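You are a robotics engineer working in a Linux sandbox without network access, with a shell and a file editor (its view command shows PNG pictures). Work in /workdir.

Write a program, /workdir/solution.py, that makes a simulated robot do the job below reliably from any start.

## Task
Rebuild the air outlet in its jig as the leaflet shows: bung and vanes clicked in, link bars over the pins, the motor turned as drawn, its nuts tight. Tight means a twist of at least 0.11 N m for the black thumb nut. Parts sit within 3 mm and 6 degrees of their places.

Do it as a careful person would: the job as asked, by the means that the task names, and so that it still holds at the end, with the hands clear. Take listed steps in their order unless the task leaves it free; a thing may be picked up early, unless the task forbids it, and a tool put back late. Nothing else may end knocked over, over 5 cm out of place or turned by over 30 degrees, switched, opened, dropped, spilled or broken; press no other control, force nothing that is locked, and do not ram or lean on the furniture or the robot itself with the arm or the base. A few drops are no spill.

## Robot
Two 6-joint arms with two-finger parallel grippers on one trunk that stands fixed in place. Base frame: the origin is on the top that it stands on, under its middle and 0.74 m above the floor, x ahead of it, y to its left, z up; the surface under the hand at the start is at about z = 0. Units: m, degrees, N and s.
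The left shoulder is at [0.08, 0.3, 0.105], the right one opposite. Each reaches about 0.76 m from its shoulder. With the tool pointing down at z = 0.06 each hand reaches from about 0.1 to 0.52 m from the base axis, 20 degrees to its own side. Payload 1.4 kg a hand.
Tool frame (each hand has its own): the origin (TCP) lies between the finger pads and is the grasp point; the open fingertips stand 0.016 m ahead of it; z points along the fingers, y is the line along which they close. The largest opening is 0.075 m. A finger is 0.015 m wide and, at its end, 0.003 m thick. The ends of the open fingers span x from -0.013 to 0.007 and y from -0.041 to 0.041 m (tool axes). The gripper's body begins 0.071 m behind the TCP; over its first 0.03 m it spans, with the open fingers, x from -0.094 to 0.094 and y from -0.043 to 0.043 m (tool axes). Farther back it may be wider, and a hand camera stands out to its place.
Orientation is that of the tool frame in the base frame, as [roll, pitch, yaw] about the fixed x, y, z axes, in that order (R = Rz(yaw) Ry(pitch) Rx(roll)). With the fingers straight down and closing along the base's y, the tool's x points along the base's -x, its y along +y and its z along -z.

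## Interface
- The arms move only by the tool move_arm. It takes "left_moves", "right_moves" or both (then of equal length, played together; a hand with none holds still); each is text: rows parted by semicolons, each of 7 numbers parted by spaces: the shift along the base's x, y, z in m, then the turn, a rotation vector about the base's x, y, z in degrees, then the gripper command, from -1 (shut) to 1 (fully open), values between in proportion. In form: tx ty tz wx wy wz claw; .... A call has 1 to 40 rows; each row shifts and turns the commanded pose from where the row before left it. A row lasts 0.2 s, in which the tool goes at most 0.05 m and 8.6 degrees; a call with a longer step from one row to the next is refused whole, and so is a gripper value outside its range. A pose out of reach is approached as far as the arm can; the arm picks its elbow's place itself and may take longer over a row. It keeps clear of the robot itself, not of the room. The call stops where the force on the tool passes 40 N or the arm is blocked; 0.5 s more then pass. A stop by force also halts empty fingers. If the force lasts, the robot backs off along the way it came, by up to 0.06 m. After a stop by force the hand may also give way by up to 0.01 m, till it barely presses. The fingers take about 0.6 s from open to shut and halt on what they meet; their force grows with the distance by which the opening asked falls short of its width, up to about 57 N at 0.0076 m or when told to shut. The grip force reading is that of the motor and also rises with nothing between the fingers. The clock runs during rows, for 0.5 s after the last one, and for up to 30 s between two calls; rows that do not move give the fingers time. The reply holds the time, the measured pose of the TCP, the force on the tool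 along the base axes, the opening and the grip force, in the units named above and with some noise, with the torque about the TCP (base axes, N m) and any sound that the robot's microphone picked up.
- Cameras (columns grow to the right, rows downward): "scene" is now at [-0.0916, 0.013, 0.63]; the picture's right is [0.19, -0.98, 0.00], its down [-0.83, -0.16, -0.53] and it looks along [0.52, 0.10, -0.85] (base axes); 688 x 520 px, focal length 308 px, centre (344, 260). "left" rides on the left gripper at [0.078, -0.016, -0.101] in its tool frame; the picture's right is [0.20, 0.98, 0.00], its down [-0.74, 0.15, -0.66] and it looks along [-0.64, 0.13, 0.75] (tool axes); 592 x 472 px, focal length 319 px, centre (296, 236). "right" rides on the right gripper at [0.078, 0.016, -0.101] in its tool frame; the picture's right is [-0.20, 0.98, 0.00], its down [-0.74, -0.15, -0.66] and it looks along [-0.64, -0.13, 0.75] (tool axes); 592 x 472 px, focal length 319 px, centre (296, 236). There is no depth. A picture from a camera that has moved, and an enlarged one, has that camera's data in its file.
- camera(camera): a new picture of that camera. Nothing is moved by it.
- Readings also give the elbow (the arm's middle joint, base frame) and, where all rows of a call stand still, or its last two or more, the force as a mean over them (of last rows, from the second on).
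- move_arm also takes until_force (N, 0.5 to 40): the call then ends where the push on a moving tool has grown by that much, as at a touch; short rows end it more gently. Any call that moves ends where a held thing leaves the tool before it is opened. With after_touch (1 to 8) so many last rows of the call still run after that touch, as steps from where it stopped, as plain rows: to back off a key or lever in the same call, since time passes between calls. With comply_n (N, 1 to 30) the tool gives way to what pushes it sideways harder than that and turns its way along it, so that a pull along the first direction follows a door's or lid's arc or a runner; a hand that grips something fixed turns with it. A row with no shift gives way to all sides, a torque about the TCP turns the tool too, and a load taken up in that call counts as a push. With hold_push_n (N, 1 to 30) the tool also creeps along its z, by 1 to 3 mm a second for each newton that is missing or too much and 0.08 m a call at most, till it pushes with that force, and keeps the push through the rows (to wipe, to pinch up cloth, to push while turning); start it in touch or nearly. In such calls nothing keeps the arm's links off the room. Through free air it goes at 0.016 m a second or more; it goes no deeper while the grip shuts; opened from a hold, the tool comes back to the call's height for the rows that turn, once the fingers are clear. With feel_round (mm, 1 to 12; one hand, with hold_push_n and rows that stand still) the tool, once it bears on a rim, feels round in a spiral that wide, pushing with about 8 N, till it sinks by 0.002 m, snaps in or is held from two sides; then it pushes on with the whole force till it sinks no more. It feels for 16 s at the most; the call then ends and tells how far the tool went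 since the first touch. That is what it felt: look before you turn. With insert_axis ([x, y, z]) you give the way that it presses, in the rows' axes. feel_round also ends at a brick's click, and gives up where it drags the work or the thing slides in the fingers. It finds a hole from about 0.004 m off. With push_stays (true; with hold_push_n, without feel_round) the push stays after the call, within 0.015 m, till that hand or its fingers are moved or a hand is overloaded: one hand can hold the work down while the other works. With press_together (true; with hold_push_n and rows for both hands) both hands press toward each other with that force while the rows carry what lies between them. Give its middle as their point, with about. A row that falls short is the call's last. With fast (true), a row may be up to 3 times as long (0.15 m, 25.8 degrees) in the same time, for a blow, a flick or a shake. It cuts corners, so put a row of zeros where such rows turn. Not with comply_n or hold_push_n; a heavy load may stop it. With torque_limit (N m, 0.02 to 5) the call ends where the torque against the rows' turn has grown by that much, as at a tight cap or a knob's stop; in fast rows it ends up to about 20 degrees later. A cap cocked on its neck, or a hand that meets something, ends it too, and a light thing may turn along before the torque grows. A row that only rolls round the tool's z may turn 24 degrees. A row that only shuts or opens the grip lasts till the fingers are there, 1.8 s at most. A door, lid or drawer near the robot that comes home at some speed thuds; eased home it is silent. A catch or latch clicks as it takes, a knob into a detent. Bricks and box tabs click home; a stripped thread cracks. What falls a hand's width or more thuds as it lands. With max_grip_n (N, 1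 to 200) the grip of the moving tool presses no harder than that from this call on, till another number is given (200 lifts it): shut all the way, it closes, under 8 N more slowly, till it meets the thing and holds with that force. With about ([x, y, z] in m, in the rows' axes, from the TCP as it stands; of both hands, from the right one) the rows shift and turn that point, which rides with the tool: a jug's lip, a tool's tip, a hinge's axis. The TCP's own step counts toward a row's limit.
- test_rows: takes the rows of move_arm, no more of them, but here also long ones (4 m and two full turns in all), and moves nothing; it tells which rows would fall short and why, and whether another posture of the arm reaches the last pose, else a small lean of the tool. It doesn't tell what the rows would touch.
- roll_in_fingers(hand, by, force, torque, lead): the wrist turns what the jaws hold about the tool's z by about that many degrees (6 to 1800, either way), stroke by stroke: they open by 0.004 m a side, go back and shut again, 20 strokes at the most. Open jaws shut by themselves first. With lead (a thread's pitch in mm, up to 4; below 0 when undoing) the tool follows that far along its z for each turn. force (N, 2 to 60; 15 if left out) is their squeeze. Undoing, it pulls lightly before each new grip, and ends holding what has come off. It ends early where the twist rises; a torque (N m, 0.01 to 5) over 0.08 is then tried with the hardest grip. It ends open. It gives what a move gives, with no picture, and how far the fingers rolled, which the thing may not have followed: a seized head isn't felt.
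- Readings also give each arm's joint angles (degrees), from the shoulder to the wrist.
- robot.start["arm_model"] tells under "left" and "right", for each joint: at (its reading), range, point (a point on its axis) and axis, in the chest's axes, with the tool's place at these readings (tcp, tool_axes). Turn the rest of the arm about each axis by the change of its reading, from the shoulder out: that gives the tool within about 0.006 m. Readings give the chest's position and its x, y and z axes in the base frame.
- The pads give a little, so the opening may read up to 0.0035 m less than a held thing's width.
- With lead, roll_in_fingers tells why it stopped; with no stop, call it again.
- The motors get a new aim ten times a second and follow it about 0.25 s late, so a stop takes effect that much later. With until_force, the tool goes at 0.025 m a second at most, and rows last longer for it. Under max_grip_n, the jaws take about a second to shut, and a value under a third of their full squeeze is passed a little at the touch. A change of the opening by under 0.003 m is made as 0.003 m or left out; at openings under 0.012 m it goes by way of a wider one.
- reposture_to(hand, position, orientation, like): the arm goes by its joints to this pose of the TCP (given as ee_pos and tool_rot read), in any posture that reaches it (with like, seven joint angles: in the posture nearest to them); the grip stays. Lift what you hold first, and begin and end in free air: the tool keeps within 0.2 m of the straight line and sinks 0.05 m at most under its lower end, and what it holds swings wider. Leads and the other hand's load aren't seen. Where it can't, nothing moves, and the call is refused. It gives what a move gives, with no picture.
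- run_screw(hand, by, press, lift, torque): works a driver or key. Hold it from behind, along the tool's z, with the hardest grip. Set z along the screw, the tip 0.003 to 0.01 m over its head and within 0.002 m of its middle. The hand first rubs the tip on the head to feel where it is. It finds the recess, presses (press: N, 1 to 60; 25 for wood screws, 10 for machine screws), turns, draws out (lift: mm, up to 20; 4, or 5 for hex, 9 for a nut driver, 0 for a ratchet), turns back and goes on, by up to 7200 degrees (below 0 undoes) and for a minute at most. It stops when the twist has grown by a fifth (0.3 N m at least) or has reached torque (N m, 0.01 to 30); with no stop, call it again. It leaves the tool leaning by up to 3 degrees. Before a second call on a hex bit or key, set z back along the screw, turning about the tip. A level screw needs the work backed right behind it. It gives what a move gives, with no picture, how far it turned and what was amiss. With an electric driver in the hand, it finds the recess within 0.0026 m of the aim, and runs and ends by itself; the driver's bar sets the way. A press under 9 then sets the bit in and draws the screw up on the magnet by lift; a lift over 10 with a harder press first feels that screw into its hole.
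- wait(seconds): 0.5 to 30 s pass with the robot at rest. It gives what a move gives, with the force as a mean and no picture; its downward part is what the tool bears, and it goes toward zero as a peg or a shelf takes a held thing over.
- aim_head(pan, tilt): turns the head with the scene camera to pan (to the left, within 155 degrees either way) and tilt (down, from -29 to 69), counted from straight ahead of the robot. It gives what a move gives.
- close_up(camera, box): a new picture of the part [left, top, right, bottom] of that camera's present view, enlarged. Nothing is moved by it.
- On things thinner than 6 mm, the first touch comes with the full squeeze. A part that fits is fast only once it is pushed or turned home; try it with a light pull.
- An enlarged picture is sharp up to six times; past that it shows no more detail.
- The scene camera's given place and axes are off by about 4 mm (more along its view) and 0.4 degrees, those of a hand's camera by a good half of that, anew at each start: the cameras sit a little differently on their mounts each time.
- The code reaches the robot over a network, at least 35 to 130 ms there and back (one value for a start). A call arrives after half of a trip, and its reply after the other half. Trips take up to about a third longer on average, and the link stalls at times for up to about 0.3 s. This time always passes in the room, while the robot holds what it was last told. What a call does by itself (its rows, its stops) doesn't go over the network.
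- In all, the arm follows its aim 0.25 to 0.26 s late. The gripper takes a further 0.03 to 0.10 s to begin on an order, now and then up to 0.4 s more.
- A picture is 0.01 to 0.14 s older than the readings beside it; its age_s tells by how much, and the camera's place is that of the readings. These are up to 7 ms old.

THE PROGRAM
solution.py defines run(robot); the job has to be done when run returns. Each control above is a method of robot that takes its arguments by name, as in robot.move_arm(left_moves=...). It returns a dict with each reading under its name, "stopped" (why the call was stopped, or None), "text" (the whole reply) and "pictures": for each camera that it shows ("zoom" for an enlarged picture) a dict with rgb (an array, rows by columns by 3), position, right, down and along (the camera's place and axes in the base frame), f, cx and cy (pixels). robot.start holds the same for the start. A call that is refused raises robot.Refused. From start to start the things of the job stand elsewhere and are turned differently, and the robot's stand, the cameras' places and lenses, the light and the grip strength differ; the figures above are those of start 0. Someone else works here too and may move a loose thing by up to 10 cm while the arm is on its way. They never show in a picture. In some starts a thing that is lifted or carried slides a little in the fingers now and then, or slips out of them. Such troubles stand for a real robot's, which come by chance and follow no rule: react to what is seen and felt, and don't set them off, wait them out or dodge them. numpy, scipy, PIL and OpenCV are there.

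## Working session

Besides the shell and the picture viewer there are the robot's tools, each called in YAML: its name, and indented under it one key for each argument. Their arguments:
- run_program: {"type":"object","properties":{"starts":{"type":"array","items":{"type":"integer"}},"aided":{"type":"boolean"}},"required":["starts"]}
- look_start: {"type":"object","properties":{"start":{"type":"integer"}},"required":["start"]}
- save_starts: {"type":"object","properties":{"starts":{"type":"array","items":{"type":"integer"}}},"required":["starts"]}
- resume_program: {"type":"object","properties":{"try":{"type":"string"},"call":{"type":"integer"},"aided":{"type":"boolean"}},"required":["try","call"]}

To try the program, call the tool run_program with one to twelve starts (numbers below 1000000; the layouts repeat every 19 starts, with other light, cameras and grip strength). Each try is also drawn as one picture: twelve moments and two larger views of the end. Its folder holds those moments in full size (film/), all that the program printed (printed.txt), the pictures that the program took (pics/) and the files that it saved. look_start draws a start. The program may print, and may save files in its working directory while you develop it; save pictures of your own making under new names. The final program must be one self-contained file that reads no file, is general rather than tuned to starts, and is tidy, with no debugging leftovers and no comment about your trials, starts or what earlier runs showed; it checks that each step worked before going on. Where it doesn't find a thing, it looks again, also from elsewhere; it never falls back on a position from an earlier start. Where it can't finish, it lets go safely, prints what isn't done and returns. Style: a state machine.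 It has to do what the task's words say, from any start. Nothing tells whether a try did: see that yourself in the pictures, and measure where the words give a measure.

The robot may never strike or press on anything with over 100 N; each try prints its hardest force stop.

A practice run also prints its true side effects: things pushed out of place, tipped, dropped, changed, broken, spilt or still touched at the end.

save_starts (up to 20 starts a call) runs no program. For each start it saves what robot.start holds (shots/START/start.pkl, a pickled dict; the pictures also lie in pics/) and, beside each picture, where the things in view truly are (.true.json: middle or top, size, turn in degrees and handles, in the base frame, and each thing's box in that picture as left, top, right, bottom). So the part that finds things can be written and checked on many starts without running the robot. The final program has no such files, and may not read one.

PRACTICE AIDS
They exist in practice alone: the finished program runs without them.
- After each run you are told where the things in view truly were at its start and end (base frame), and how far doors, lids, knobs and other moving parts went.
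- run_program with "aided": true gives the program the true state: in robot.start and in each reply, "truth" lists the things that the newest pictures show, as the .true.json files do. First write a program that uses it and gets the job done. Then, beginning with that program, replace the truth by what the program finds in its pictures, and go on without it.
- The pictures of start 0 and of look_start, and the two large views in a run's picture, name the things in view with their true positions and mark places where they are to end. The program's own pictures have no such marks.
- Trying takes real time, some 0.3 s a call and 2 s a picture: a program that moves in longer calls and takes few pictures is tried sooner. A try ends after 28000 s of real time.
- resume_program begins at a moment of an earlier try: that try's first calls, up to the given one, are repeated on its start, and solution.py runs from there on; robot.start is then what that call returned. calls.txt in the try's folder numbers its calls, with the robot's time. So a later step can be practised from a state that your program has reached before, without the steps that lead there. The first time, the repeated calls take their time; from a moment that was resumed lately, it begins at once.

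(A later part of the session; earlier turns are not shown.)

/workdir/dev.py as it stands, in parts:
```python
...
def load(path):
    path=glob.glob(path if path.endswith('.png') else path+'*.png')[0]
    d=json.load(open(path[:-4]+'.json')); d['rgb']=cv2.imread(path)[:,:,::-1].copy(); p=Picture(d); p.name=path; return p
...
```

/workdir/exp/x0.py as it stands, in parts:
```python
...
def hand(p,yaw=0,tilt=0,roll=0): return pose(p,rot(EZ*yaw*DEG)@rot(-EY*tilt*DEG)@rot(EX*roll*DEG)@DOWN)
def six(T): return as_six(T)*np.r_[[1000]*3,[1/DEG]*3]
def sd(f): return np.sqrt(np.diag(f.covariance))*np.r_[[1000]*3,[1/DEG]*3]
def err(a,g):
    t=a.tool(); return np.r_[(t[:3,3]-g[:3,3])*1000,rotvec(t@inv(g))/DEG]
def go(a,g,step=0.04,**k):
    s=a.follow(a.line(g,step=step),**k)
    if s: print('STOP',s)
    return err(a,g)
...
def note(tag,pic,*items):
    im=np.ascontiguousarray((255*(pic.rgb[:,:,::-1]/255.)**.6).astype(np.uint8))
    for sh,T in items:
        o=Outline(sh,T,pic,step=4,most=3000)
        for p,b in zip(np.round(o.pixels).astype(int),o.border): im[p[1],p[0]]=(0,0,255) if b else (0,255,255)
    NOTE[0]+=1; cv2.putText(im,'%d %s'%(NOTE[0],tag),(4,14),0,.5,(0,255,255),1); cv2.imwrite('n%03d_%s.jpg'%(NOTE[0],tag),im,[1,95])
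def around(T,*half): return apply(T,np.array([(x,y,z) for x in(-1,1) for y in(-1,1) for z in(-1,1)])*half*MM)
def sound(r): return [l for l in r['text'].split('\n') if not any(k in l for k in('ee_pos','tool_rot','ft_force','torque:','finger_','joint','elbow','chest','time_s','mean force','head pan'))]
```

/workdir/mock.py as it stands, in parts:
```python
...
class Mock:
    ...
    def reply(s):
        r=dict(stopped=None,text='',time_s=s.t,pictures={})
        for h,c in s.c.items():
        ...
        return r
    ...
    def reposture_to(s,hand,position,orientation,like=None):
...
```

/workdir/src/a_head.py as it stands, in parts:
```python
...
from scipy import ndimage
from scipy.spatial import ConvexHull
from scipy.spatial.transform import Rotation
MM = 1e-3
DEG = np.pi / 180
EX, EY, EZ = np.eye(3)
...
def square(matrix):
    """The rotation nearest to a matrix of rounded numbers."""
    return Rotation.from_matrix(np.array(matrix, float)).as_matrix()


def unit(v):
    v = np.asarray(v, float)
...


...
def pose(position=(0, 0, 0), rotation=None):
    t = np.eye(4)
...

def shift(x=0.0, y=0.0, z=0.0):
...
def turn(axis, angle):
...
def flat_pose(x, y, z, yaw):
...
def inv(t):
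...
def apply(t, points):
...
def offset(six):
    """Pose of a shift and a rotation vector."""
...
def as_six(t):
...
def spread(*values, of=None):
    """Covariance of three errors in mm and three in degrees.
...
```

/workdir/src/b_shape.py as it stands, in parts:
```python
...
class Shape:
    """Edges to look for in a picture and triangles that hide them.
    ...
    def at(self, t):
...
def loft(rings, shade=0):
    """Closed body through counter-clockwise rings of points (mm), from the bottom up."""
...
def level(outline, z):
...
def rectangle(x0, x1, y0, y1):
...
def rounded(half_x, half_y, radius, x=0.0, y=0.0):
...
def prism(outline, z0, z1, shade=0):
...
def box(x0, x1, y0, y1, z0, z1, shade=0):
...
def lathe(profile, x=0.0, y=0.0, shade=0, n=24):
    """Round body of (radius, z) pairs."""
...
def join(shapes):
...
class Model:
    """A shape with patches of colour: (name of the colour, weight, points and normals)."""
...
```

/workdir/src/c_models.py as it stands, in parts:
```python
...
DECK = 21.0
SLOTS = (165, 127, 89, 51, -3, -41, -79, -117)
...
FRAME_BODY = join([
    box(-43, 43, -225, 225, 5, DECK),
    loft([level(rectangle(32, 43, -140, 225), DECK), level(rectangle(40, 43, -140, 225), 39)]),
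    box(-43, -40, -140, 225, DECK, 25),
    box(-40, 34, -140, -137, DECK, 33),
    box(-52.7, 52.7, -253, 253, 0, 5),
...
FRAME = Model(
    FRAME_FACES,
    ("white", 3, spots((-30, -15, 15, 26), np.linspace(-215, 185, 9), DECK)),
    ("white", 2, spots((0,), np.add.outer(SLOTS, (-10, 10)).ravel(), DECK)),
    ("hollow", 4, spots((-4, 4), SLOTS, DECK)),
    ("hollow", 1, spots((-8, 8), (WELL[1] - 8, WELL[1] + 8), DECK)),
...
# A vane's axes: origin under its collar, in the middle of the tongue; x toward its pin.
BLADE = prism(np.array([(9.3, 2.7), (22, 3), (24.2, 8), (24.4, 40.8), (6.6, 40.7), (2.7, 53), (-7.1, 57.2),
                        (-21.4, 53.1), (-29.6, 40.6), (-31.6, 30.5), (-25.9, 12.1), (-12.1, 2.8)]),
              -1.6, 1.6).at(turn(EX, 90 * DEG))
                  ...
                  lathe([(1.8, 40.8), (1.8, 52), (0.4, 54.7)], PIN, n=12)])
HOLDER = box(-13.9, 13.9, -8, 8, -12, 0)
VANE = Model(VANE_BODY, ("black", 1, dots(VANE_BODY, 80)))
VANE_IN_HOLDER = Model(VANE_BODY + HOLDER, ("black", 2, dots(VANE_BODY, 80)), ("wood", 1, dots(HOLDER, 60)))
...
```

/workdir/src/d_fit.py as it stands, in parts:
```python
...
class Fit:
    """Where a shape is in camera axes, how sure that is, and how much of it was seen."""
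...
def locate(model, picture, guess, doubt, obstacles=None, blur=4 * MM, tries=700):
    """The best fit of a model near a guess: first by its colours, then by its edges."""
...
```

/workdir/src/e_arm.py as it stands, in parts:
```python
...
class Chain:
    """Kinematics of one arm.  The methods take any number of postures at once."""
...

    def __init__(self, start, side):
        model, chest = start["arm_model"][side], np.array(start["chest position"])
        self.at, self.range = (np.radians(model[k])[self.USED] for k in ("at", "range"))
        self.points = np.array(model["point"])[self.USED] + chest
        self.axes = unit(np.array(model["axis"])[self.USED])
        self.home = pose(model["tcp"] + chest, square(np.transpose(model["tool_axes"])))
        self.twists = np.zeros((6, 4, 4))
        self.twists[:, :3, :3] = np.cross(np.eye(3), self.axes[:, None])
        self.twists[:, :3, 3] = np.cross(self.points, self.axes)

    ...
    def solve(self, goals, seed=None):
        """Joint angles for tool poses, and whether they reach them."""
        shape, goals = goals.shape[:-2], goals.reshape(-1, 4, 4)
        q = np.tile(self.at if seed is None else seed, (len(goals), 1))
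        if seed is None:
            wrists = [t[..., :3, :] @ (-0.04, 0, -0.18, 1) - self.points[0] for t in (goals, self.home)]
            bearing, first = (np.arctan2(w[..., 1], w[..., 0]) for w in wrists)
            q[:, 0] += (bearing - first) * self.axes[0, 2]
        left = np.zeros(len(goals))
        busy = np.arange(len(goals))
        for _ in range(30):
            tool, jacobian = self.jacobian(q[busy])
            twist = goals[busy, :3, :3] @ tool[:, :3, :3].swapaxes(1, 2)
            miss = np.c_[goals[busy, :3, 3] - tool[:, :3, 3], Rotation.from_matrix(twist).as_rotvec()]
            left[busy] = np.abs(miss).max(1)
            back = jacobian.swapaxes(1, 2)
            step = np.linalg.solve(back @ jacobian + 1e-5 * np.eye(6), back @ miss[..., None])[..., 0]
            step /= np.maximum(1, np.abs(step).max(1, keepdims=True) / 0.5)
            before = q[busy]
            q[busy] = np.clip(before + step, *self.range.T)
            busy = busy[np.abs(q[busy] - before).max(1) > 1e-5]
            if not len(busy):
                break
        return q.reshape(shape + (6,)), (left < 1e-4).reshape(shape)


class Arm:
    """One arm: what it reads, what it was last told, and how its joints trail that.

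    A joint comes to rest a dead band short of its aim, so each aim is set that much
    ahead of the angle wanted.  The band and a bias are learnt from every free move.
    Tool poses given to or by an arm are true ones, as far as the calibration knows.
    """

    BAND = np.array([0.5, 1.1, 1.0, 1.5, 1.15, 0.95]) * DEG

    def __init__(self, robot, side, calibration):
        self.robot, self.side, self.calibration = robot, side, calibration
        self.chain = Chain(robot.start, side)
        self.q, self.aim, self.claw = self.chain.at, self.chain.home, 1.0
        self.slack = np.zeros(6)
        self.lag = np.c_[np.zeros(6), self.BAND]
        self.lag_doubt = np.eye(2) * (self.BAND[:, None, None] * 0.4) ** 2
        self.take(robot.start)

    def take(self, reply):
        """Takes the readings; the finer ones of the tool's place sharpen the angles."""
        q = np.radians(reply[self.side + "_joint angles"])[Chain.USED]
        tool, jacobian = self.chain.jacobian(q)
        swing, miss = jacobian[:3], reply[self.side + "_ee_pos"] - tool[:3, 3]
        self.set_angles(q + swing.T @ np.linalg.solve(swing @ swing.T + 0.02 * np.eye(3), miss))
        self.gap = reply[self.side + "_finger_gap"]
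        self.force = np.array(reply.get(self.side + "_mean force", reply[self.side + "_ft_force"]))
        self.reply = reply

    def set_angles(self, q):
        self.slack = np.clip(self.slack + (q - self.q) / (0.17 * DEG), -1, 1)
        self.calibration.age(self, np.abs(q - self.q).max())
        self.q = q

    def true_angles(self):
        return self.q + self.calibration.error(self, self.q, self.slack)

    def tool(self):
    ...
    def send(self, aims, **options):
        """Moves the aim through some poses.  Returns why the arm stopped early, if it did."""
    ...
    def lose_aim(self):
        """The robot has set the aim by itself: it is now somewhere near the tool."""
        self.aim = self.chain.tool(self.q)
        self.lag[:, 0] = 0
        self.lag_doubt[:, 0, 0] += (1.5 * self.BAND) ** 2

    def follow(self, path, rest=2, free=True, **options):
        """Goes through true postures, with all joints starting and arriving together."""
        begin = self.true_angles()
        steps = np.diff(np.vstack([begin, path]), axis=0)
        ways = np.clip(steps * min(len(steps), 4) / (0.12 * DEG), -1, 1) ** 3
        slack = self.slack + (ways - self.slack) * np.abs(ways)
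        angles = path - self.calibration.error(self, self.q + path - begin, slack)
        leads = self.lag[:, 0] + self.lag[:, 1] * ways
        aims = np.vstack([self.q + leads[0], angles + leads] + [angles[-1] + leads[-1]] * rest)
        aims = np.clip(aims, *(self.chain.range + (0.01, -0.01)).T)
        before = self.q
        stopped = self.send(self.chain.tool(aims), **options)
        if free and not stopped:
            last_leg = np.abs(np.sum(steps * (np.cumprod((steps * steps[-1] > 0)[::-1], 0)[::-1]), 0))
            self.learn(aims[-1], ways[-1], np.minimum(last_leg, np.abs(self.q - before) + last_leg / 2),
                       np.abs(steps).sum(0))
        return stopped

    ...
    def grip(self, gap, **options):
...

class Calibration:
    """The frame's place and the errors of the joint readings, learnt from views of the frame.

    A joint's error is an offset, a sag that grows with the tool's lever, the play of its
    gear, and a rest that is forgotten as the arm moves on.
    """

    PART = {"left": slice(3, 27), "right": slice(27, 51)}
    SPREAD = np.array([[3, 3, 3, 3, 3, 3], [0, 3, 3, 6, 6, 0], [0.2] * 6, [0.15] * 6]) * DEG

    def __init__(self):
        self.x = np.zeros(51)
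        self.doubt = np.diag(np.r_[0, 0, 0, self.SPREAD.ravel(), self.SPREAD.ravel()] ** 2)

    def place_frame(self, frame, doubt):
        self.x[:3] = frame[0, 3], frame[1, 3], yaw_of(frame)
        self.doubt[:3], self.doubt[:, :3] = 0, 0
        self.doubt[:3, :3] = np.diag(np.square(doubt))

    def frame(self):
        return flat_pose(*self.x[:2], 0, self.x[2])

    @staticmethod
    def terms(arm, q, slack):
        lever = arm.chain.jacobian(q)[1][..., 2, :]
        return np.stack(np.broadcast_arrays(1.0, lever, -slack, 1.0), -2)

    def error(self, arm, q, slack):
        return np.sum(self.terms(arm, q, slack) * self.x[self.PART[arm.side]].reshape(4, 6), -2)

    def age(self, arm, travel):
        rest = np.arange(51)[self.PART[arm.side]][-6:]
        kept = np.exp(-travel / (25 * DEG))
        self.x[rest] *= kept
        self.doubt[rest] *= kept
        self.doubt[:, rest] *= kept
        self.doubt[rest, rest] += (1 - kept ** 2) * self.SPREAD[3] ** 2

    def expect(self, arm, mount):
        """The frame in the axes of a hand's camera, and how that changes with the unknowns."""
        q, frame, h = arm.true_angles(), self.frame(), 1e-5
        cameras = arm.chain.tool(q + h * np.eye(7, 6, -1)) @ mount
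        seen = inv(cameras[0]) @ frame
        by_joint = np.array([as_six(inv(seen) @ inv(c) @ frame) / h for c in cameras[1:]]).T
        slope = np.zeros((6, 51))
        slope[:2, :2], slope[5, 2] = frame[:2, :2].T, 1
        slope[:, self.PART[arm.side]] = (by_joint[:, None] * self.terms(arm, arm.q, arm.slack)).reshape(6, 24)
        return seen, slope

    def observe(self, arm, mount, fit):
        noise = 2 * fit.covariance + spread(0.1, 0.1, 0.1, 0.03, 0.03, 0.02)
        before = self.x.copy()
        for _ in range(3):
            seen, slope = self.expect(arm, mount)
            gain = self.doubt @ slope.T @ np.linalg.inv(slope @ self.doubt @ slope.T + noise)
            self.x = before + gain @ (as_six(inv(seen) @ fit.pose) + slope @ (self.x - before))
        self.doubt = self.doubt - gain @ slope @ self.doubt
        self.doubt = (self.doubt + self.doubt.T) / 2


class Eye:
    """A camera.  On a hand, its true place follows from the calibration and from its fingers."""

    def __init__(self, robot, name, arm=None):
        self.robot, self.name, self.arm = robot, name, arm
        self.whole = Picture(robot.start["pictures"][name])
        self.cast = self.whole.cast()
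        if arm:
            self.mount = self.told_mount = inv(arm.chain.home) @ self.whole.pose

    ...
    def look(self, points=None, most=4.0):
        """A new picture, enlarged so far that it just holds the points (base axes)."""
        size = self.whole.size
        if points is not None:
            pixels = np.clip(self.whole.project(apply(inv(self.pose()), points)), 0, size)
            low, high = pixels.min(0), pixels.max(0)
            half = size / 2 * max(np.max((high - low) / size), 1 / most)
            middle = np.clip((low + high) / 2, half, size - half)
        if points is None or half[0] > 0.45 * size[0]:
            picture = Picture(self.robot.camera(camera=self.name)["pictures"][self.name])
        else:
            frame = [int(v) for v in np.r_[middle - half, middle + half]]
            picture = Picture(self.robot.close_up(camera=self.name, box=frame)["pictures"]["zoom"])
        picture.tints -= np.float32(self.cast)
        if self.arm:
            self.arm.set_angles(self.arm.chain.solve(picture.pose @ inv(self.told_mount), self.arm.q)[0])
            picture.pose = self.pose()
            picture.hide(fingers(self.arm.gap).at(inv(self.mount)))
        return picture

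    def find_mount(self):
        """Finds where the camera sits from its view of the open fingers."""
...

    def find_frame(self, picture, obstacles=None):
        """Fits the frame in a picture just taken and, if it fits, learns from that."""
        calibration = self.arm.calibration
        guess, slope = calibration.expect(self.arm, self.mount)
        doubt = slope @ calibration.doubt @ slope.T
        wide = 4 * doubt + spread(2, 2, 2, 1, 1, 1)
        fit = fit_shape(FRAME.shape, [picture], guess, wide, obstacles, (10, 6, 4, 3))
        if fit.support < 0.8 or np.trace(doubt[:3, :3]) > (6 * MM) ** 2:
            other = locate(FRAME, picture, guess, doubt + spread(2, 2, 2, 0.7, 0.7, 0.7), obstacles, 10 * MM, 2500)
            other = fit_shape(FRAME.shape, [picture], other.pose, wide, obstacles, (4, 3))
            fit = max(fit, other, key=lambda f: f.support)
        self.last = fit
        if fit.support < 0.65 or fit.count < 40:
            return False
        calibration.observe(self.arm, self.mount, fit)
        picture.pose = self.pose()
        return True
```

```bash
cd /workdir
python3 - <<'EOF'
s=open('src/e_arm.py').read()
a=s.index('class Arm:'); b=s.index('class Calibration:'); c=s.index('class Eye:')
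chain,arm,eye=s[:a],s[a:b],s[c:]
chain=chain.replace('''    def __init__(self, start, side):
        model, chest = start["arm_model"][side], np.array(start["chest position"])
        self.at, self.range = (np.radians(model[k])[self.USED] for k in ("at", "range"))
        self.points = np.array(model["point"])[self.USED] + chest
        self.axes = unit(np.array(model["axis"])[self.USED])
        self.home = pose(model["tcp"] + chest, square(np.transpose(model["tool_axes"])))
''','''    def __init__(self, start, side, foot=np.eye(4), tip=np.eye(4)):
        model, chest = start["arm_model"][side], foot @ pose(start["chest position"])
        self.at, self.range = (np.radians(model[k])[self.USED] for k in ("at", "range"))
        self.points = apply(chest, model["point"])[self.USED]
        self.axes = unit(np.array(model["axis"])[self.USED]) @ chest[:3, :3].T
        self.home = chest @ pose(model["tcp"], square(np.transpose(model["tool_axes"]))) @ tip
''').replace("(bearing - first) * self.axes[0, 2]","(bearing - first) * np.sign(self.axes[0, 2])")
cal='''class Calibration:
    """How an arm differs from its readings, learnt from its camera's views of the frame.

    The unknowns, six each: the place of its foot, that of its tip, the joints' offsets,
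    their sag, which grows with the tool's lever, and a rest that fades as the arm moves on.
    """

    PLAY = np.array([0.19, 0.07, 0.07, 0.07, 0.16, 0.08]) * DEG
    REST = 0.12 * DEG

    def __init__(self, start, side):
        self.start, self.side = start, side
        self.chain = Chain(start, side)
        self.foot = pose(self.chain.points[0])
        self.x = np.zeros(30)
        self.doubt = block_diag(spread(8, 8, 6, 0.7, 0.7, 0.7), spread(0.5, 0.5, 0.5, 0.2, 0.2, 0.2),
                                *(np.eye(6) * v ** 2 for v in (2 * DEG, 1.5 * DEG, self.REST)))
        self.slack = np.zeros(6)

    def error(self, q, slack):
        offsets, sag, rest = self.x[12:].reshape(3, 6)
        return offsets + sag * self.chain.jacobian(q)[1][..., 2, :] + rest - self.PLAY * slack

    def moved(self, by):
        self.slack = np.clip(self.slack + by / self.PLAY, -1, 1)
        kept = np.exp(-np.abs(by).max() / (30 * DEG))
        self.x[24:] *= kept
        self.doubt[24:] *= kept
        self.doubt[:, 24:] *= kept
        self.doubt[24:, 24:] += np.eye(6) * (1 - kept ** 2) * self.REST ** 2

    def expect(self, q, mount, thing):
        """A thing's pose in the camera's axes, and how it changes with the unknowns."""
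        def motion(origin):
            t = inv(thing) @ origin
            r = t[:3, :3]
            return np.block([[r, np.cross(t[:3, 3], r.T).T], [0 * r, r]])

        tool, jacobian = self.chain.jacobian(q + self.error(q, self.slack))
        joints = motion(pose(tool[:3, 3])) @ jacobian
        return inv(tool @ mount) @ thing, -np.hstack([motion(self.foot), motion(tool), joints,
                                                      joints * jacobian[2], joints])

    def observe(self, q, mount, frame, fit):
        noise = fit.covariance + spread(0.05, 0.05, 0.05, 0.02, 0.02, 0.02)
        before = self.x
        for _ in range(3):
            seen, slope = self.expect(q, mount, frame)
            gain = self.doubt @ slope.T @ np.linalg.inv(slope @ self.doubt @ slope.T + noise)
            self.x = before + gain @ (as_six(inv(seen) @ fit.pose) + slope @ (self.x - before))
            self.chain = Chain(self.start, self.side, self.foot @ offset(self.x[:6]) @ inv(self.foot),
                               offset(self.x[6:12]))
        self.doubt = self.doubt - gain @ slope @ self.doubt
        self.doubt = (self.doubt + self.doubt.T) / 2


'''
arm=arm.replace('''    def __init__(self, robot, side, calibration):
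        self.robot, self.side, self.calibration = robot, side, calibration
        self.chain = Chain(robot.start, side)
        self.q, self.aim, self.claw = self.chain.at, self.chain.home, 1.0
        self.slack = np.zeros(6)
''','''    def __init__(self, robot, side):
        self.robot, self.side = robot, side
        self.motors, self.calibration = Chain(robot.start, side), Calibration(robot.start, side)
        self.q, self.aim, self.claw = self.motors.at, self.motors.home, 1.0
''').replace("tool, jacobian = self.chain.jacobian(q)","tool, jacobian = self.motors.jacobian(q)")
arm=arm.replace('''        self.slack = np.clip(self.slack + (q - self.q) / (0.17 * DEG), -1, 1)
        self.calibration.age(self, np.abs(q - self.q).max())
''','''        self.calibration.moved(q - self.q)
''').replace('''    def true_angles(self):
        return self.q + self.calibration.error(self, self.q, self.slack)
''','''    @property
    def chain(self):
        return self.calibration.chain

    def true_angles(self):
        return self.q + self.calibration.error(self.q, self.calibration.slack)
''').replace("self.aim = self.chain.tool(self.q)","self.aim = self.motors.tool(self.q)").replace("slack = self.slack + (ways - self.slack) * np.abs(ways)","slack = self.calibration.slack + (ways - self.calibration.slack) * np.abs(ways)").replace("error(self, self.q + path","error(self.q + path").replace("self.send(self.chain.tool(aims)","self.send(self.motors.tool(aims)")
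eye=eye.replace("inv(arm.chain.home)","inv(arm.motors.home)").replace("self.arm.chain.solve(picture.pose","self.arm.motors.solve(picture.pose")
eye=eye.replace("def find_frame(self, picture, obstacles=None):","def find_frame(self, picture, frame, obstacles=None):").replace("calibration.expect(self.arm, self.mount)","calibration.expect(self.arm.q, self.mount, frame)").replace("calibration.observe(self.arm, self.mount, fit)","calibration.observe(self.arm.q, self.mount, frame, fit)")
eye=eye.replace("if fit.support < 0.8 or np.trace(doubt[:3, :3]) > (6 * MM) ** 2:","if fit.support < 0.8 or np.trace(doubt[:3, :3]) > (5 * MM) ** 2:")
open('src/e_arm.py','w').write(chain+cal+arm+eye)
s=open('src/a_head.py').read().replace("from scipy.spatial import ConvexHull","from scipy.linalg import block_diag\nfrom scipy.spatial import ConvexHull"); open('src/a_head.py','w').write(s)
s=open('src/c_models.py').read()
a=s.index("BLADE = prism"); b=s.index("HOLDER =")
s=s[:a]+'''BLADE = prism(np.array([(21.9, 3.1), (23.9, 8), (24.2, 40.4), (6.5, 40.4), (2.65, 52.6), (-7.15, 56.6),
                        (-21.25, 52.5), (-29.45, 40.3), (-31.55, 30), (-25.7, 12), (-11.6, 3)]),
              -1.63, 1.63).at(turn(EX, 90 * DEG))
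PIN = 18.4
VANE_BODY = join([BLADE, prism(rounded(13.8, 6, 3), 0, 3), lathe([(3.4, 37), (3.4, 40.4)], PIN, n=12),
                  lathe([(1.8, 40.4), (1.8, 51.6), (0.3, 54.2)], PIN, n=12)])
TONGUE = loft([level(rectangle(-x, x, -y, y), z) for x, y, z in ((7.1, 1.1, -10.2), (8.25, 2.25, -7.8), (8.25, 2.25, 0))])
'''+s[b:].replace("box(-13.9, 13.9, -8, 8, -12, 0)","box(-13.8, 13.8, -8, 8, -12, 0)").replace("VANE = Model(VANE_BODY, ","VANE = Model(VANE_BODY + TONGUE, ")
open('src/c_models.py','w').write(s)
s=open('mock.py').read(); open('mock.py','w').write(s)
EOF
cat >> exp/x0.py <<'EOF'
def frame_look(e,F,tag,pts=None,obst=None,held=None,**k):
    p=e.look(pts,**k); T0=e.arm.tool(); o=Shape()
    if obst: o+=obst.at(inv(p.pose))
    if held: o+=held
    ok=e.find_frame(p,F,o); f=e.last
    print('  ',tag,'frame',ok,'%.2f n%d'%(f.support,f.count),'tcp moved',err(e.arm,T0)); note(tag,p,(FRAME.shape,f.pose)); return p
def setup(robot,F,sides=('right','left')):
    A={h:Arm(robot,h) for h in('left','right')}; E={h:Eye(robot,h,A[h]) for h in A}; y=F[1,3]
    for h,s in (('right',-1),('left',1)):
        a,e=A[h],E[h]
        go(a,hand([.3,.3*s,.17],0,10))
        if h not in sides: continue
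        go(a,hand([.25,y+.17*s,.17],-20*s,10),rest=3); print('mount',e.find_mount(),e.mount[:3,3]*1000); frame_look(e,F,h)
        for p,w,t in (([.27,y+.05*s,.12],-10*s,0),([.33,y+.25*s,.17],-70*s,15),([.29,y+.12*s,.13],10*s,20)):
            go(a,hand(p,w,t),rest=3); frame_look(e,F,h)
        go(a,hand([.25,.3*s,.17],0,10))
    return A,E
def resync(a):
    g=a.motors.tool(a.q)
    a.take(a.robot.reposture_to(hand=a.side,position=list(map(float,g[:3,3])),orientation=list(map(float,Rotation.from_matrix(g[:3,:3]).as_euler('xyz',degrees=True))),like=a.reply[a.side+'_joint angles']))
    a.aim=g; a.lag[:,0]=0
EOF
cat > exp/e4.py <<'EOF'
def run(robot):
    F=flat_pose(.318,.055,0,0); A,E=setup(robot,F,('left',)); a,e=A['left'],E['left']; placed=Shape()
    for k,(x,y) in enumerate(((.475,.282),(.471,.242),(.467,.202),(.464,.162))):
        V=flat_pose(x+.0036,y,.02,-5*DEG); G=hand([-.004,0,.046],0,(15,15,10,10)[k])
        go(a,hand([x-.08,y,.16],-5,15)); a.grip(.035)
        for up,back,d in ((.05,.02,3),(.018,0,1)):
            go(a,V@shift(-back,0,up)@G,.02); p=e.look(around(V@shift(0,0,.022),45,30,45))
            f=locate(VANE_IN_HOLDER,p,inv(p.pose)@V,spread(d,d,1,1,1,d)); V2=p.pose@f.pose; print(' vane %.2f %.2f'%(f.support,f.colour),six(inv(V)@V2)); V=V2; note('vane',p,(VANE_IN_HOLDER.shape,f.pose))
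        go(a,V@G,.007); a.grip(0); print(' gap',a.gap,a.reply['left_finger_force'],err(a,V@G))
        H=inv(G); H0=inv(a.tool())@V; H[:3,3]=H0[:3,3]; H[1,3]=0
        go(a,V@shift(0,0,.03)@G,.007,free=False); go(a,hand([x-.05,y,.155],-5,15),.02)
        S=F@shift(0,SLOTS[k]*MM,DECK*MM); go(a,S@shift(0,0,.075)@inv(H))
        def look():
            p=frame_look(e,F,'hover',around(a.tool()@H@shift(0,0,.015),45,50,40),placed,VANE.shape.at(inv(e.mount)@H))
            f=locate(VANE,p,inv(e.mount)@H,spread(1,.5,1,.7,1.5,.7),None,2*MM,300); print('   held %.2f %.2f'%(f.support,f.colour),six(inv(H)@e.mount@f.pose),sd(f)); note('held',p,(VANE.shape,f.pose)); return e.mount@f.pose
        def where(tag): print('   ',tag,six(inv(S)@a.tool()@H@shift(0,0,-.01))+[0,0,10,0,0,0],a.force,sound(a.reply))
        go(a,S@shift(0,0,.025)@inv(H),.015); H=look()
        off=[(0,0),(0,0),(0,.0025),(.0025,0)][k]; hov=S@shift(*off,.0135)
        go(a,hov@inv(H),.005); H=look()
        for _ in range(4):
            if np.linalg.norm(err(a,hov@inv(H))[:2])<.5: break
            go(a,hov@inv(H),.005)
        where('hover')
        if k==0:
            go(a,S@shift(0,0,.004)@inv(H),.003,free=False); where('in')
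            for d in (0,-5,-10,-15,-20,-25):
                if d==0: go(a,S@inv(H),.003,free=False)
                else: a.send([shift(0,0,-.005)@a.aim]*3)
                where('push %d'%d)
            a.send([shift(0,0,.025)@a.aim]*3); where('unload')
        else:
            down=[float(v) for v in a.motors.tool(a.q)[:3,:3]@a.tool()[:3,:3].T@-EZ]; t0=a.reply['time_s']
            a.send([a.aim]*(12 if k==1 else 3),hold_push_n=22,insert_axis=down,**({'feel_round':5} if k>1 else {})); where('built-in %.1fs %s'%(a.reply['time_s']-t0,a.reply['stopped']))
            resync(a); where('unload')
        H=look(); where('seen')
        a.grip(.02); go(a,shift(0,0,.04)@a.tool(),.01,free=False)
        p=frame_look(e,F,'after',around(S@shift(0,0,.02),45,50,40),placed+VANE.shape.at(S)); f=locate(VANE,p,inv(p.pose)@S,spread(1,1,2,1.5,1.5,1.5),FRAME_BODY.at(inv(p.pose)@F)); print(' SEATED %.2f'%f.support,six(inv(S)@p.pose@f.pose)); note('seated',p,(VANE.shape,f.pose))
        placed+=VANE.shape.at(S); go(a,shift(0,0,.045)@a.tool(),.02)
EOF
python3 build.py exp/x0.py exp/e4.py; time python3 mock.py 0 2>&1 | tail -4 | cut -c1-150; rm tmp/n0*.jpg
cat > t1.py <<'EOF'
from dev import *
for st in (10,12):
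  s,F,log=pickle.load(open('runs/011_start%d/views.pkl'%st,'rb'))
  for h in ('right','left'):
    c=Calibration(s,h); q=c.chain.at; o=[]
    for l in log:
        if l[0]!=h or l[6]<.9: continue
        c.moved(l[1]-q); q=l[1]; c.slack=l[2]; T=c.chain.tool(q+c.error(q,c.slack)); c.observe(q,l[3],F,Fit(l[4],l[5],1,1)); o.append(np.linalg.norm((c.chain.tool(q+c.error(q,c.slack))-T)[:3,3])*1000)
    print(np.round(o,1))
EOF
python3 t1.py
```

```text
927 lines
   held 0.18 0.22 [-0.06 -0.02 -0.06  0.02  0.12  0.05] [0.87 0.36 0.88 0.5  0.98 0.61]
    seen [ 2.42  0.12 13.39  0.03  0.22  0.06] [0 0 0] ['']
   after frame False 0.20 n31 tcp moved [0. 0. 0. 0. 0. 0.]
 SEATED 0.07 [-0.36  0.47 -0.55 -0.49 -1.12 -0.39]
[6.4 1.4 1.1 0.4 0.3 0.7 0.4 0.9 0.3 0.5 0.2 0.2 0.2 0.5 0.2 0.5 0.2 0.5 0.5 0.4 0.3]
[12.9  1.5  1.4  0.4  0.4  2.   0.8  1.   0.5  0.4  0.4  1.7  0.3  0.8  0.7  0.7  0.4  0.7  0.1  0.9  1.   0.5]
[8.4 1.4 1.4 0.3 0.4 0.3 0.7 0.5 0.5 0.2 1.1 0.5 0.4 0.6 0.5 0.2 1.6 1.  0.4 0.3 0.1 0.3]
[4.  1.7 1.5 0.8 1.  0.5 0.4 0.6 0.3 1.3 0.4 0.4 0.9 0.5 0.3 0.6 0.5 0.4 0.1 0.8 0.2 1. ]
real	0m9.937s
user	0m9.559s
sys	0m0.375s
```

run_program:
  starts: [0]

```text
start 0: the program ran to its end; ended at 189 s after 115 calls; force stops 0; side effects: none; picture: runs/012_start0/film.png
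truly, at the start (base frame, m): link bar middle [0.384, 0.477, 0.021], turned -112.0 degrees; link bar middle [0.43, 0.459, 0.021], turned -112.0 degrees; swing motor middle [0.371, -0.34, 0.019], turned -14.0 degrees; air vane middle [0.475, 0.282, 0.042], turned -95.0 degrees; air vane middle [0.471, 0.242, 0.042], turned -95.0 degrees; air vane middle [0.467, 0.202, 0.042], turned -95.0 degrees; air vane middle [0.464, 0.162, 0.042], turned -95.0 degrees; air vane middle [0.434, -0.113, 0.042], turned -96.0 degrees; air vane middle [0.43, -0.153, 0.042], turned -96.0 degrees; air vane middle [0.426, -0.193, 0.042], turned -96.0 degrees; air vane middle [0.422, -0.233, 0.042], turned -96.0 degrees; black thumb nut middle [0.236, -0.189, 0.009], turned -10.0 degrees; black thumb nut middle [0.506, -0.105, 0.009], turned 124.0 degrees; drain bung middle [0.521, -0.312, 0.013], turned 178.0 degrees; motor board middle [0.402, -0.36, 0.01], turned -90.0 degrees; vane board middle [0.473, 0.222, 0.01], turned -95.0 degrees
truly, at the end (base frame, m): link bar middle [0.384, 0.477, 0.021], turned -112.0 degrees; link bar middle [0.43, 0.459, 0.021], turned -112.0 degrees; swing motor middle [0.371, -0.34, 0.019], turned -14.0 degrees; air vane middle [0.297, 0.247, 0.027], turned 0.0 degrees; air vane middle [0.291, 0.202, 0.03], turned -67.0 degrees; air vane middle [0.319, 0.183, 0.034], turned -92.0 degrees; air vane middle [0.3, 0.131, 0.03], turned -89.0 degrees; air vane middle [0.434, -0.113, 0.042], turned -96.0 degrees; air vane middle [0.43, -0.153, 0.042], turned -96.0 degrees; air vane middle [0.426, -0.193, 0.042], turned -96.0 degrees; air vane middle [0.422, -0.233, 0.042], turned -96.0 degrees; black thumb nut middle [0.236, -0.189, 0.009], turned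 -10.0 degrees; black thumb nut middle [0.506, -0.105, 0.009], turned 124.0 degrees; drain bung middle [0.521, -0.312, 0.013], turned 178.0 degrees; outlet frame middle [0.318, 0.055, 0.022], turned -90.0 degrees; motor board middle [0.402, -0.36, 0.01], turned -90.0 degrees
0.36]
    seen [ 1.13  0.1   9.92 -1.08 -2.44  0.34] [0.7 0.7 2.1] []
   after frame True 1.00 n144 tcp moved [-0.15  0.28 -0.09  0.02  0.03  0.02]
 SEATED 0.17 [ 1.16  3.45  1.58  0.19 -0.64  1.06]
 vane 0.42 0.47 [-4.24 -0.11 -0.4  -0.18  0.34  0.65]
 vane 0.69 0.44 [ 3.47 -0.17  1.5   0.49  0.08 -0.98]
 gap 0.0023 56.7 [-0.44  0.58  1.14  0.02 -0.23  0.07]
   hover frame True 1.00 n131 tcp moved [-0.87 -0.56 -0.31  0.07  0.09 -0.2 ]
   held 0.59 0.37 [ 1.05 -0.36 -0.14  2.38  1.14  2.3 ] [0.54 0.13 0.74 0.25 0.52 0.33]
   hover frame True 1.00 n114 tcp moved [ 0.42  0.88  0.24  0.03 -0.06  0.13]
   held 0.60 0.32 [ 0.17  0.22 -0.17  1.02  0.24 -0.  ] [0.55 0.11 0.74 0.25 0.67 0.34]
    hover [ 0.03  2.09 14.17  0.07 -0.15 -0.03] [0.77 0.34 1.3 ] []
    built-in 17.4s None [-1.67  4.47 11.67 -0.75 -0.98 -0.22] [-0.31  0.35  9.44] ['the left tool went since the first touch: [-0.0007, 0.0013, -0.0001]']
    unload [-1.84  3.66 11.74 -0.94 -0.93 -0.27] [-0.5  0.7  2.7] []
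   hover frame True 1.00 n116 tcp moved [-0.21 -0.39  0.25 -0.12  0.01 -0.02]
   held 0.61 0.32 [-0.3   0.21 -0.2   0.67 -1.27 -0.46] [0.53 0.11 0.75 0.26 0.51 0.36]
    seen [-2.21  3.31 11.88 -0.44 -2.19 -0.75] [-0.5  0.7  2.7] []
   after frame True 1.00 n125 tcp moved [-0.01  0.49 -0.13  0.03  0.05  0.1 ]
 SEATED 0.19 [ 0.84 -3.79  4.64 -0.66  1.43 -1.54]
 vane 0.29 0.53 [-5.2  -0.06 -0.54  0.41 -0.46  7.58]
 vane 0.28 0.44 [-0.59  0.3  -0.41  1.14  0.21  0.68]
 gap 0.0023 56.9 [ 0.79  0.06  1.83 -0.02 -0.34  0.14]
   hover frame True 1.00 n111 tcp moved [-0.25  0.43 -0.12  0.02  0.07  0.08]
   held 0.44 0.41 [ 0.93 -0.22  0.17  3.2  -0.78  1.86] [0.59 0.13 0.83 0.27 0.54 0.38]
   hover frame True 1.00 n136 tcp moved [ 0.07  0.18  0.26  0.02 -0.03 -0.07]
   held 0.45 0.38 [ 1.41  0.31  0.85  0.73 -0.52  0.06] [0.57 0.12 0.83 0.28 0.59 0.39]
    hover [ 2.68  0.35 12.29  0.05 -0.13  0.08] [-0.42 -0.53  1.73] []
    built-in 17.4s None [ 2.63  0.34  9.73 -1.27 -1.22  0.03] [-0.19  1.12  9.57] ['the left tool went since the first touch: [-0.0009, 0.0006, -0.0004]']
    unload [ 2.85 -0.09 10.05 -1.39 -1.28  0.  ] [ 0.3 -0.5  2.5] []
   hover frame True 1.00 n126 tcp moved [-0.05  0.17 -0.08  0.    0.03  0.03]
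   held 0.54 0.39 [ 0.8   0.24  0.56  0.49  1.07 -0.29] [0.62 0.12 0.84 0.29 1.08 0.41]
    seen [ 3.4   0.43 10.91 -0.92 -0.25 -0.28] [ 0.3 -0.5  2.5] []
   after frame True 1.00 n116 tcp moved [ 0.04  0.07  0.13  0.01 -0.03 -0.02]
 SEATED 0.17 [-0.2   3.53  0.08  0.36  0.95 -0.83]
```

```bash
cd /workdir && cat runs/012_start0/printed.txt | cut -c1-260 | head -75
```

```text
mount True [ 75.24 -14.33 -98.93]
   left frame True 1.00 n178 tcp moved [-1.79 -7.44  3.12 -2.22 -2.73 -2.05]
   left frame True 1.00 n187 tcp moved [ 0.63  0.05 -6.54 -0.23 -0.29  0.13]
   left frame True 1.00 n137 tcp moved [ 0.01  0.84 -0.46  0.13 -0.25 -0.09]
   left frame True 0.98 n176 tcp moved [-1.4  -0.24 -0.13 -0.11  0.12  0.07]
 vane 0.44 0.58 [-6.04 -0.77 -0.86  0.14  0.02  0.23]
 vane 0.53 0.51 [ 2.04 -0.    1.26  0.15  1.38 -0.27]
 gap 0.0023 57.1 [-0.68 -0.02 -1.07  0.12  0.13  0.02]
   hover frame True 1.00 n227 tcp moved [-1.44  0.24 -0.19  0.15  0.05  0.02]
   held 0.54 0.33 [ 1.03 -0.07  0.25  3.08  1.25  1.73] [0.59 0.11 0.74 0.25 0.64 0.34]
   hover frame True 1.00 n218 tcp moved [-0.31  0.26  0.43  0.04 -0.06  0.02]
   held 0.51 0.31 [ 0.22  0.11 -0.08  0.84 -0.45  0.52] [0.63 0.12 0.71 0.27 0.57 0.35]
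    hover [-0.17  0.27 13.12  0.06  0.1   0.03] [ 2.06 -0.3   0.71] []
    in [-1.06  0.5  11.04  0.1   0.26  0.03] [-0.03  0.6  11.44] []
    push 0 [-0.96  0.47 10.95  0.1   0.25  0.03] [-0.77  0.62 14.42] []
    push -5 [-0.87  0.45 10.28  0.03 -0.02  0.03] [-2.22  0.98 18.04] []
    push -10 [-0.62  0.39 10.24 -0.06 -0.42  0.03] [-3.02  1.46 21.08] []
    push -15 [-0.96  0.48  8.73 -0.15 -0.79  0.02] [-4.6   1.59 24.28] []
    push -20 [-0.72  0.43  8.22 -0.17 -0.86  0.02] [-5.07  1.97 26.45] []
    push -25 [-2.79  0.94  6.04 -0.09 -0.54  0.03] [-6.24  2.26 30.11] []
    unload [-0.58  0.38  9.65 -0.24 -1.13  0.02] [-5.86  2.01 14.  ] []
   hover frame True 1.00 n206 tcp moved [-0.1   0.08  0.4  -0.08 -0.09  0.04]
   held 0.50 0.39 [ 0.88  0.25  0.64  0.2  -0.58 -0.27] [0.6  0.12 0.74 0.31 0.69 0.38]
    seen [ 0.67  0.61 10.97 -0.13 -1.86 -0.21] [-5.86  2.01 14.  ] []
   after frame True 1.00 n233 tcp moved [-0.32  0.2  -0.21  0.    0.09  0.02]
 SEATED 0.36 [ 0.84 -0.27  1.52 -2.61 -0.85 -1.51]
 vane 0.42 0.56 [-5.89  0.19 -1.   -0.09  0.08  1.18]
 vane 0.39 0.48 [0.28 0.37 0.04 0.11 1.08 0.2 ]
 gap 0.0023 57.0 [ 0.46 -1.15  1.36 -0.14 -0.25 -0.08]
   hover frame True 0.99 n186 tcp moved [-0.85 -0.17 -0.73  0.01  0.17 -0.06]
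   held 0.46 0.32 [ 0.61 -0.28 -0.03  2.63  0.97  2.28] [0.63 0.12 0.78 0.22 1.23 0.29]
   hover frame True 1.00 n154 tcp moved [ 0.22  0.51  0.55  0.02 -0.12  0.04]
   held 0.52 0.32 [ 0.3  -0.28  0.32 -0.69  0.21  1.04] [0.6  0.13 0.76 0.23 0.68 0.3 ]
    hover [-0.03  0.56 12.49  0.11  0.11  0.17] [ 1.13  0.38 -1.83] []
    built-in 3.1s None [ 0.17 -0.04  8.51 -1.03 -2.66  0.06] [-1.29  0.63 13.26] []
    unload [ 0.05 -0.    8.99 -1.07 -2.78  0.06] [0.7 0.7 2.1] []
   hover frame True 1.00 n138 tcp moved [-0.09 -0.12 -0.08 -0.09  0.02  0.02]
   held 0.48 0.40 [1.29 0.26 0.96 0.09 0.32 0.26] [0.57 0.14 0.75 0.27 0.6  0.36]
    seen [ 1.13  0.1   9.92 -1.08 -2.44  0.34] [0.7 0.7 2.1] []
   after frame True 1.00 n144 tcp moved [-0.15  0.28 -0.09  0.02  0.03  0.02]
 SEATED 0.17 [ 1.16  3.45  1.58  0.19 -0.64  1.06]
 vane 0.42 0.47 [-4.24 -0.11 -0.4  -0.18  0.34  0.65]
 vane 0.69 0.44 [ 3.47 -0.17  1.5   0.49  0.08 -0.98]
 gap 0.0023 56.7 [-0.44  0.58  1.14  0.02 -0.23  0.07]
   hover frame True 1.00 n131 tcp moved [-0.87 -0.56 -0.31  0.07  0.09 -0.2 ]
   held 0.59 0.37 [ 1.05 -0.36 -0.14  2.38  1.14  2.3 ] [0.54 0.13 0.74 0.25 0.52 0.33]
   hover frame True 1.00 n114 tcp moved [ 0.42  0.88  0.24  0.03 -0.06  0.13]
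   held 0.60 0.32 [ 0.17  0.22 -0.17  1.02  0.24 -0.  ] [0.55 0.11 0.74 0.25 0.67 0.34]
    hover [ 0.03  2.09 14.17  0.07 -0.15 -0.03] [0.77 0.34 1.3 ] []
    built-in 17.4s None [-1.67  4.47 11.67 -0.75 -0.98 -0.22] [-0.31  0.35  9.44] ['the left tool went since the first touch: [-0.0007, 0.0013, -0.0001]']
    unload [-1.84  3.66 11.74 -0.94 -0.93 -0.27] [-0.5  0.7  2.7] []
   hover frame True 1.00 n116 tcp moved [-0.21 -0.39  0.25 -0.12  0.01 -0.02]
   held 0.61 0.32 [-0.3   0.21 -0.2   0.67 -1.27 -0.46] [0.53 0.11 0.75 0.26 0.51 0.36]
    seen [-2.21  3.31 11.88 -0.44 -2.19 -0.75] [-0.5  0.7  2.7] []
   after frame True 1.00 n125 tcp moved [-0.01  0.49 -0.13  0.03  0.05  0.1 ]
 SEATED 0.19 [ 0.84 -3.79  4.64 -0.66  1.43 -1.54]
 vane 0.29 0.53 [-5.2  -0.06 -0.54  0.41 -0.46  7.58]
 vane 0.28 0.44 [-0.59  0.3  -0.41  1.14  0.21  0.68]
 gap 0.0023 56.9 [ 0.79  0.06  1.83 -0.02 -0.34  0.14]
   hover frame True 1.00 n111 tcp moved [-0.25  0.43 -0.12  0.02  0.07  0.08]
   held 0.44 0.41 [ 0.93 -0.22  0.17  3.2  -0.78  1.86] [0.59 0.13 0.83 0.27 0.54 0.38]
   hover frame True 1.00 n136 tcp moved [ 0.07  0.18  0.26  0.02 -0.03 -0.07]
   held 0.45 0.38 [ 1.41  0.31  0.85  0.73 -0.52  0.06] [0.57 0.12 0.83 0.28 0.59 0.39]
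    hover [ 2.68  0.35 12.29  0.05 -0.13  0.08] [-0.42 -0.53  1.73] []
    built-in 17.4s None [ 2.63  0.34  9.73 -1.27 -1.22  0.03] [-0.19  1.12  9.57] ['the left tool went since the first touch: [-0.0009, 0.0006, -0.0004]']
    unload [ 2.85 -0.09 10.05 -1.39 -1.28  0.  ] [ 0.3 -0.5  2.5] []
   hover frame True 1.00 n126 tcp moved [-0.05  0.17 -0.08  0.    0.03  0.03]
   held 0.54 0.39 [ 0.8   0.24  0.56  0.49  1.07 -0.29] [0.62 0.12 0.84 0.29 1.08 0.41]
    seen [ 3.4   0.43 10.91 -0.92 -0.25 -0.28] [ 0.3 -0.5  2.5] []
   after frame True 1.00 n116 tcp moved [ 0.04  0.07  0.13  0.01 -0.03 -0.02]
 SEATED 0.17 [-0.2   3.53  0.08  0.36  0.95 -0.83]
```

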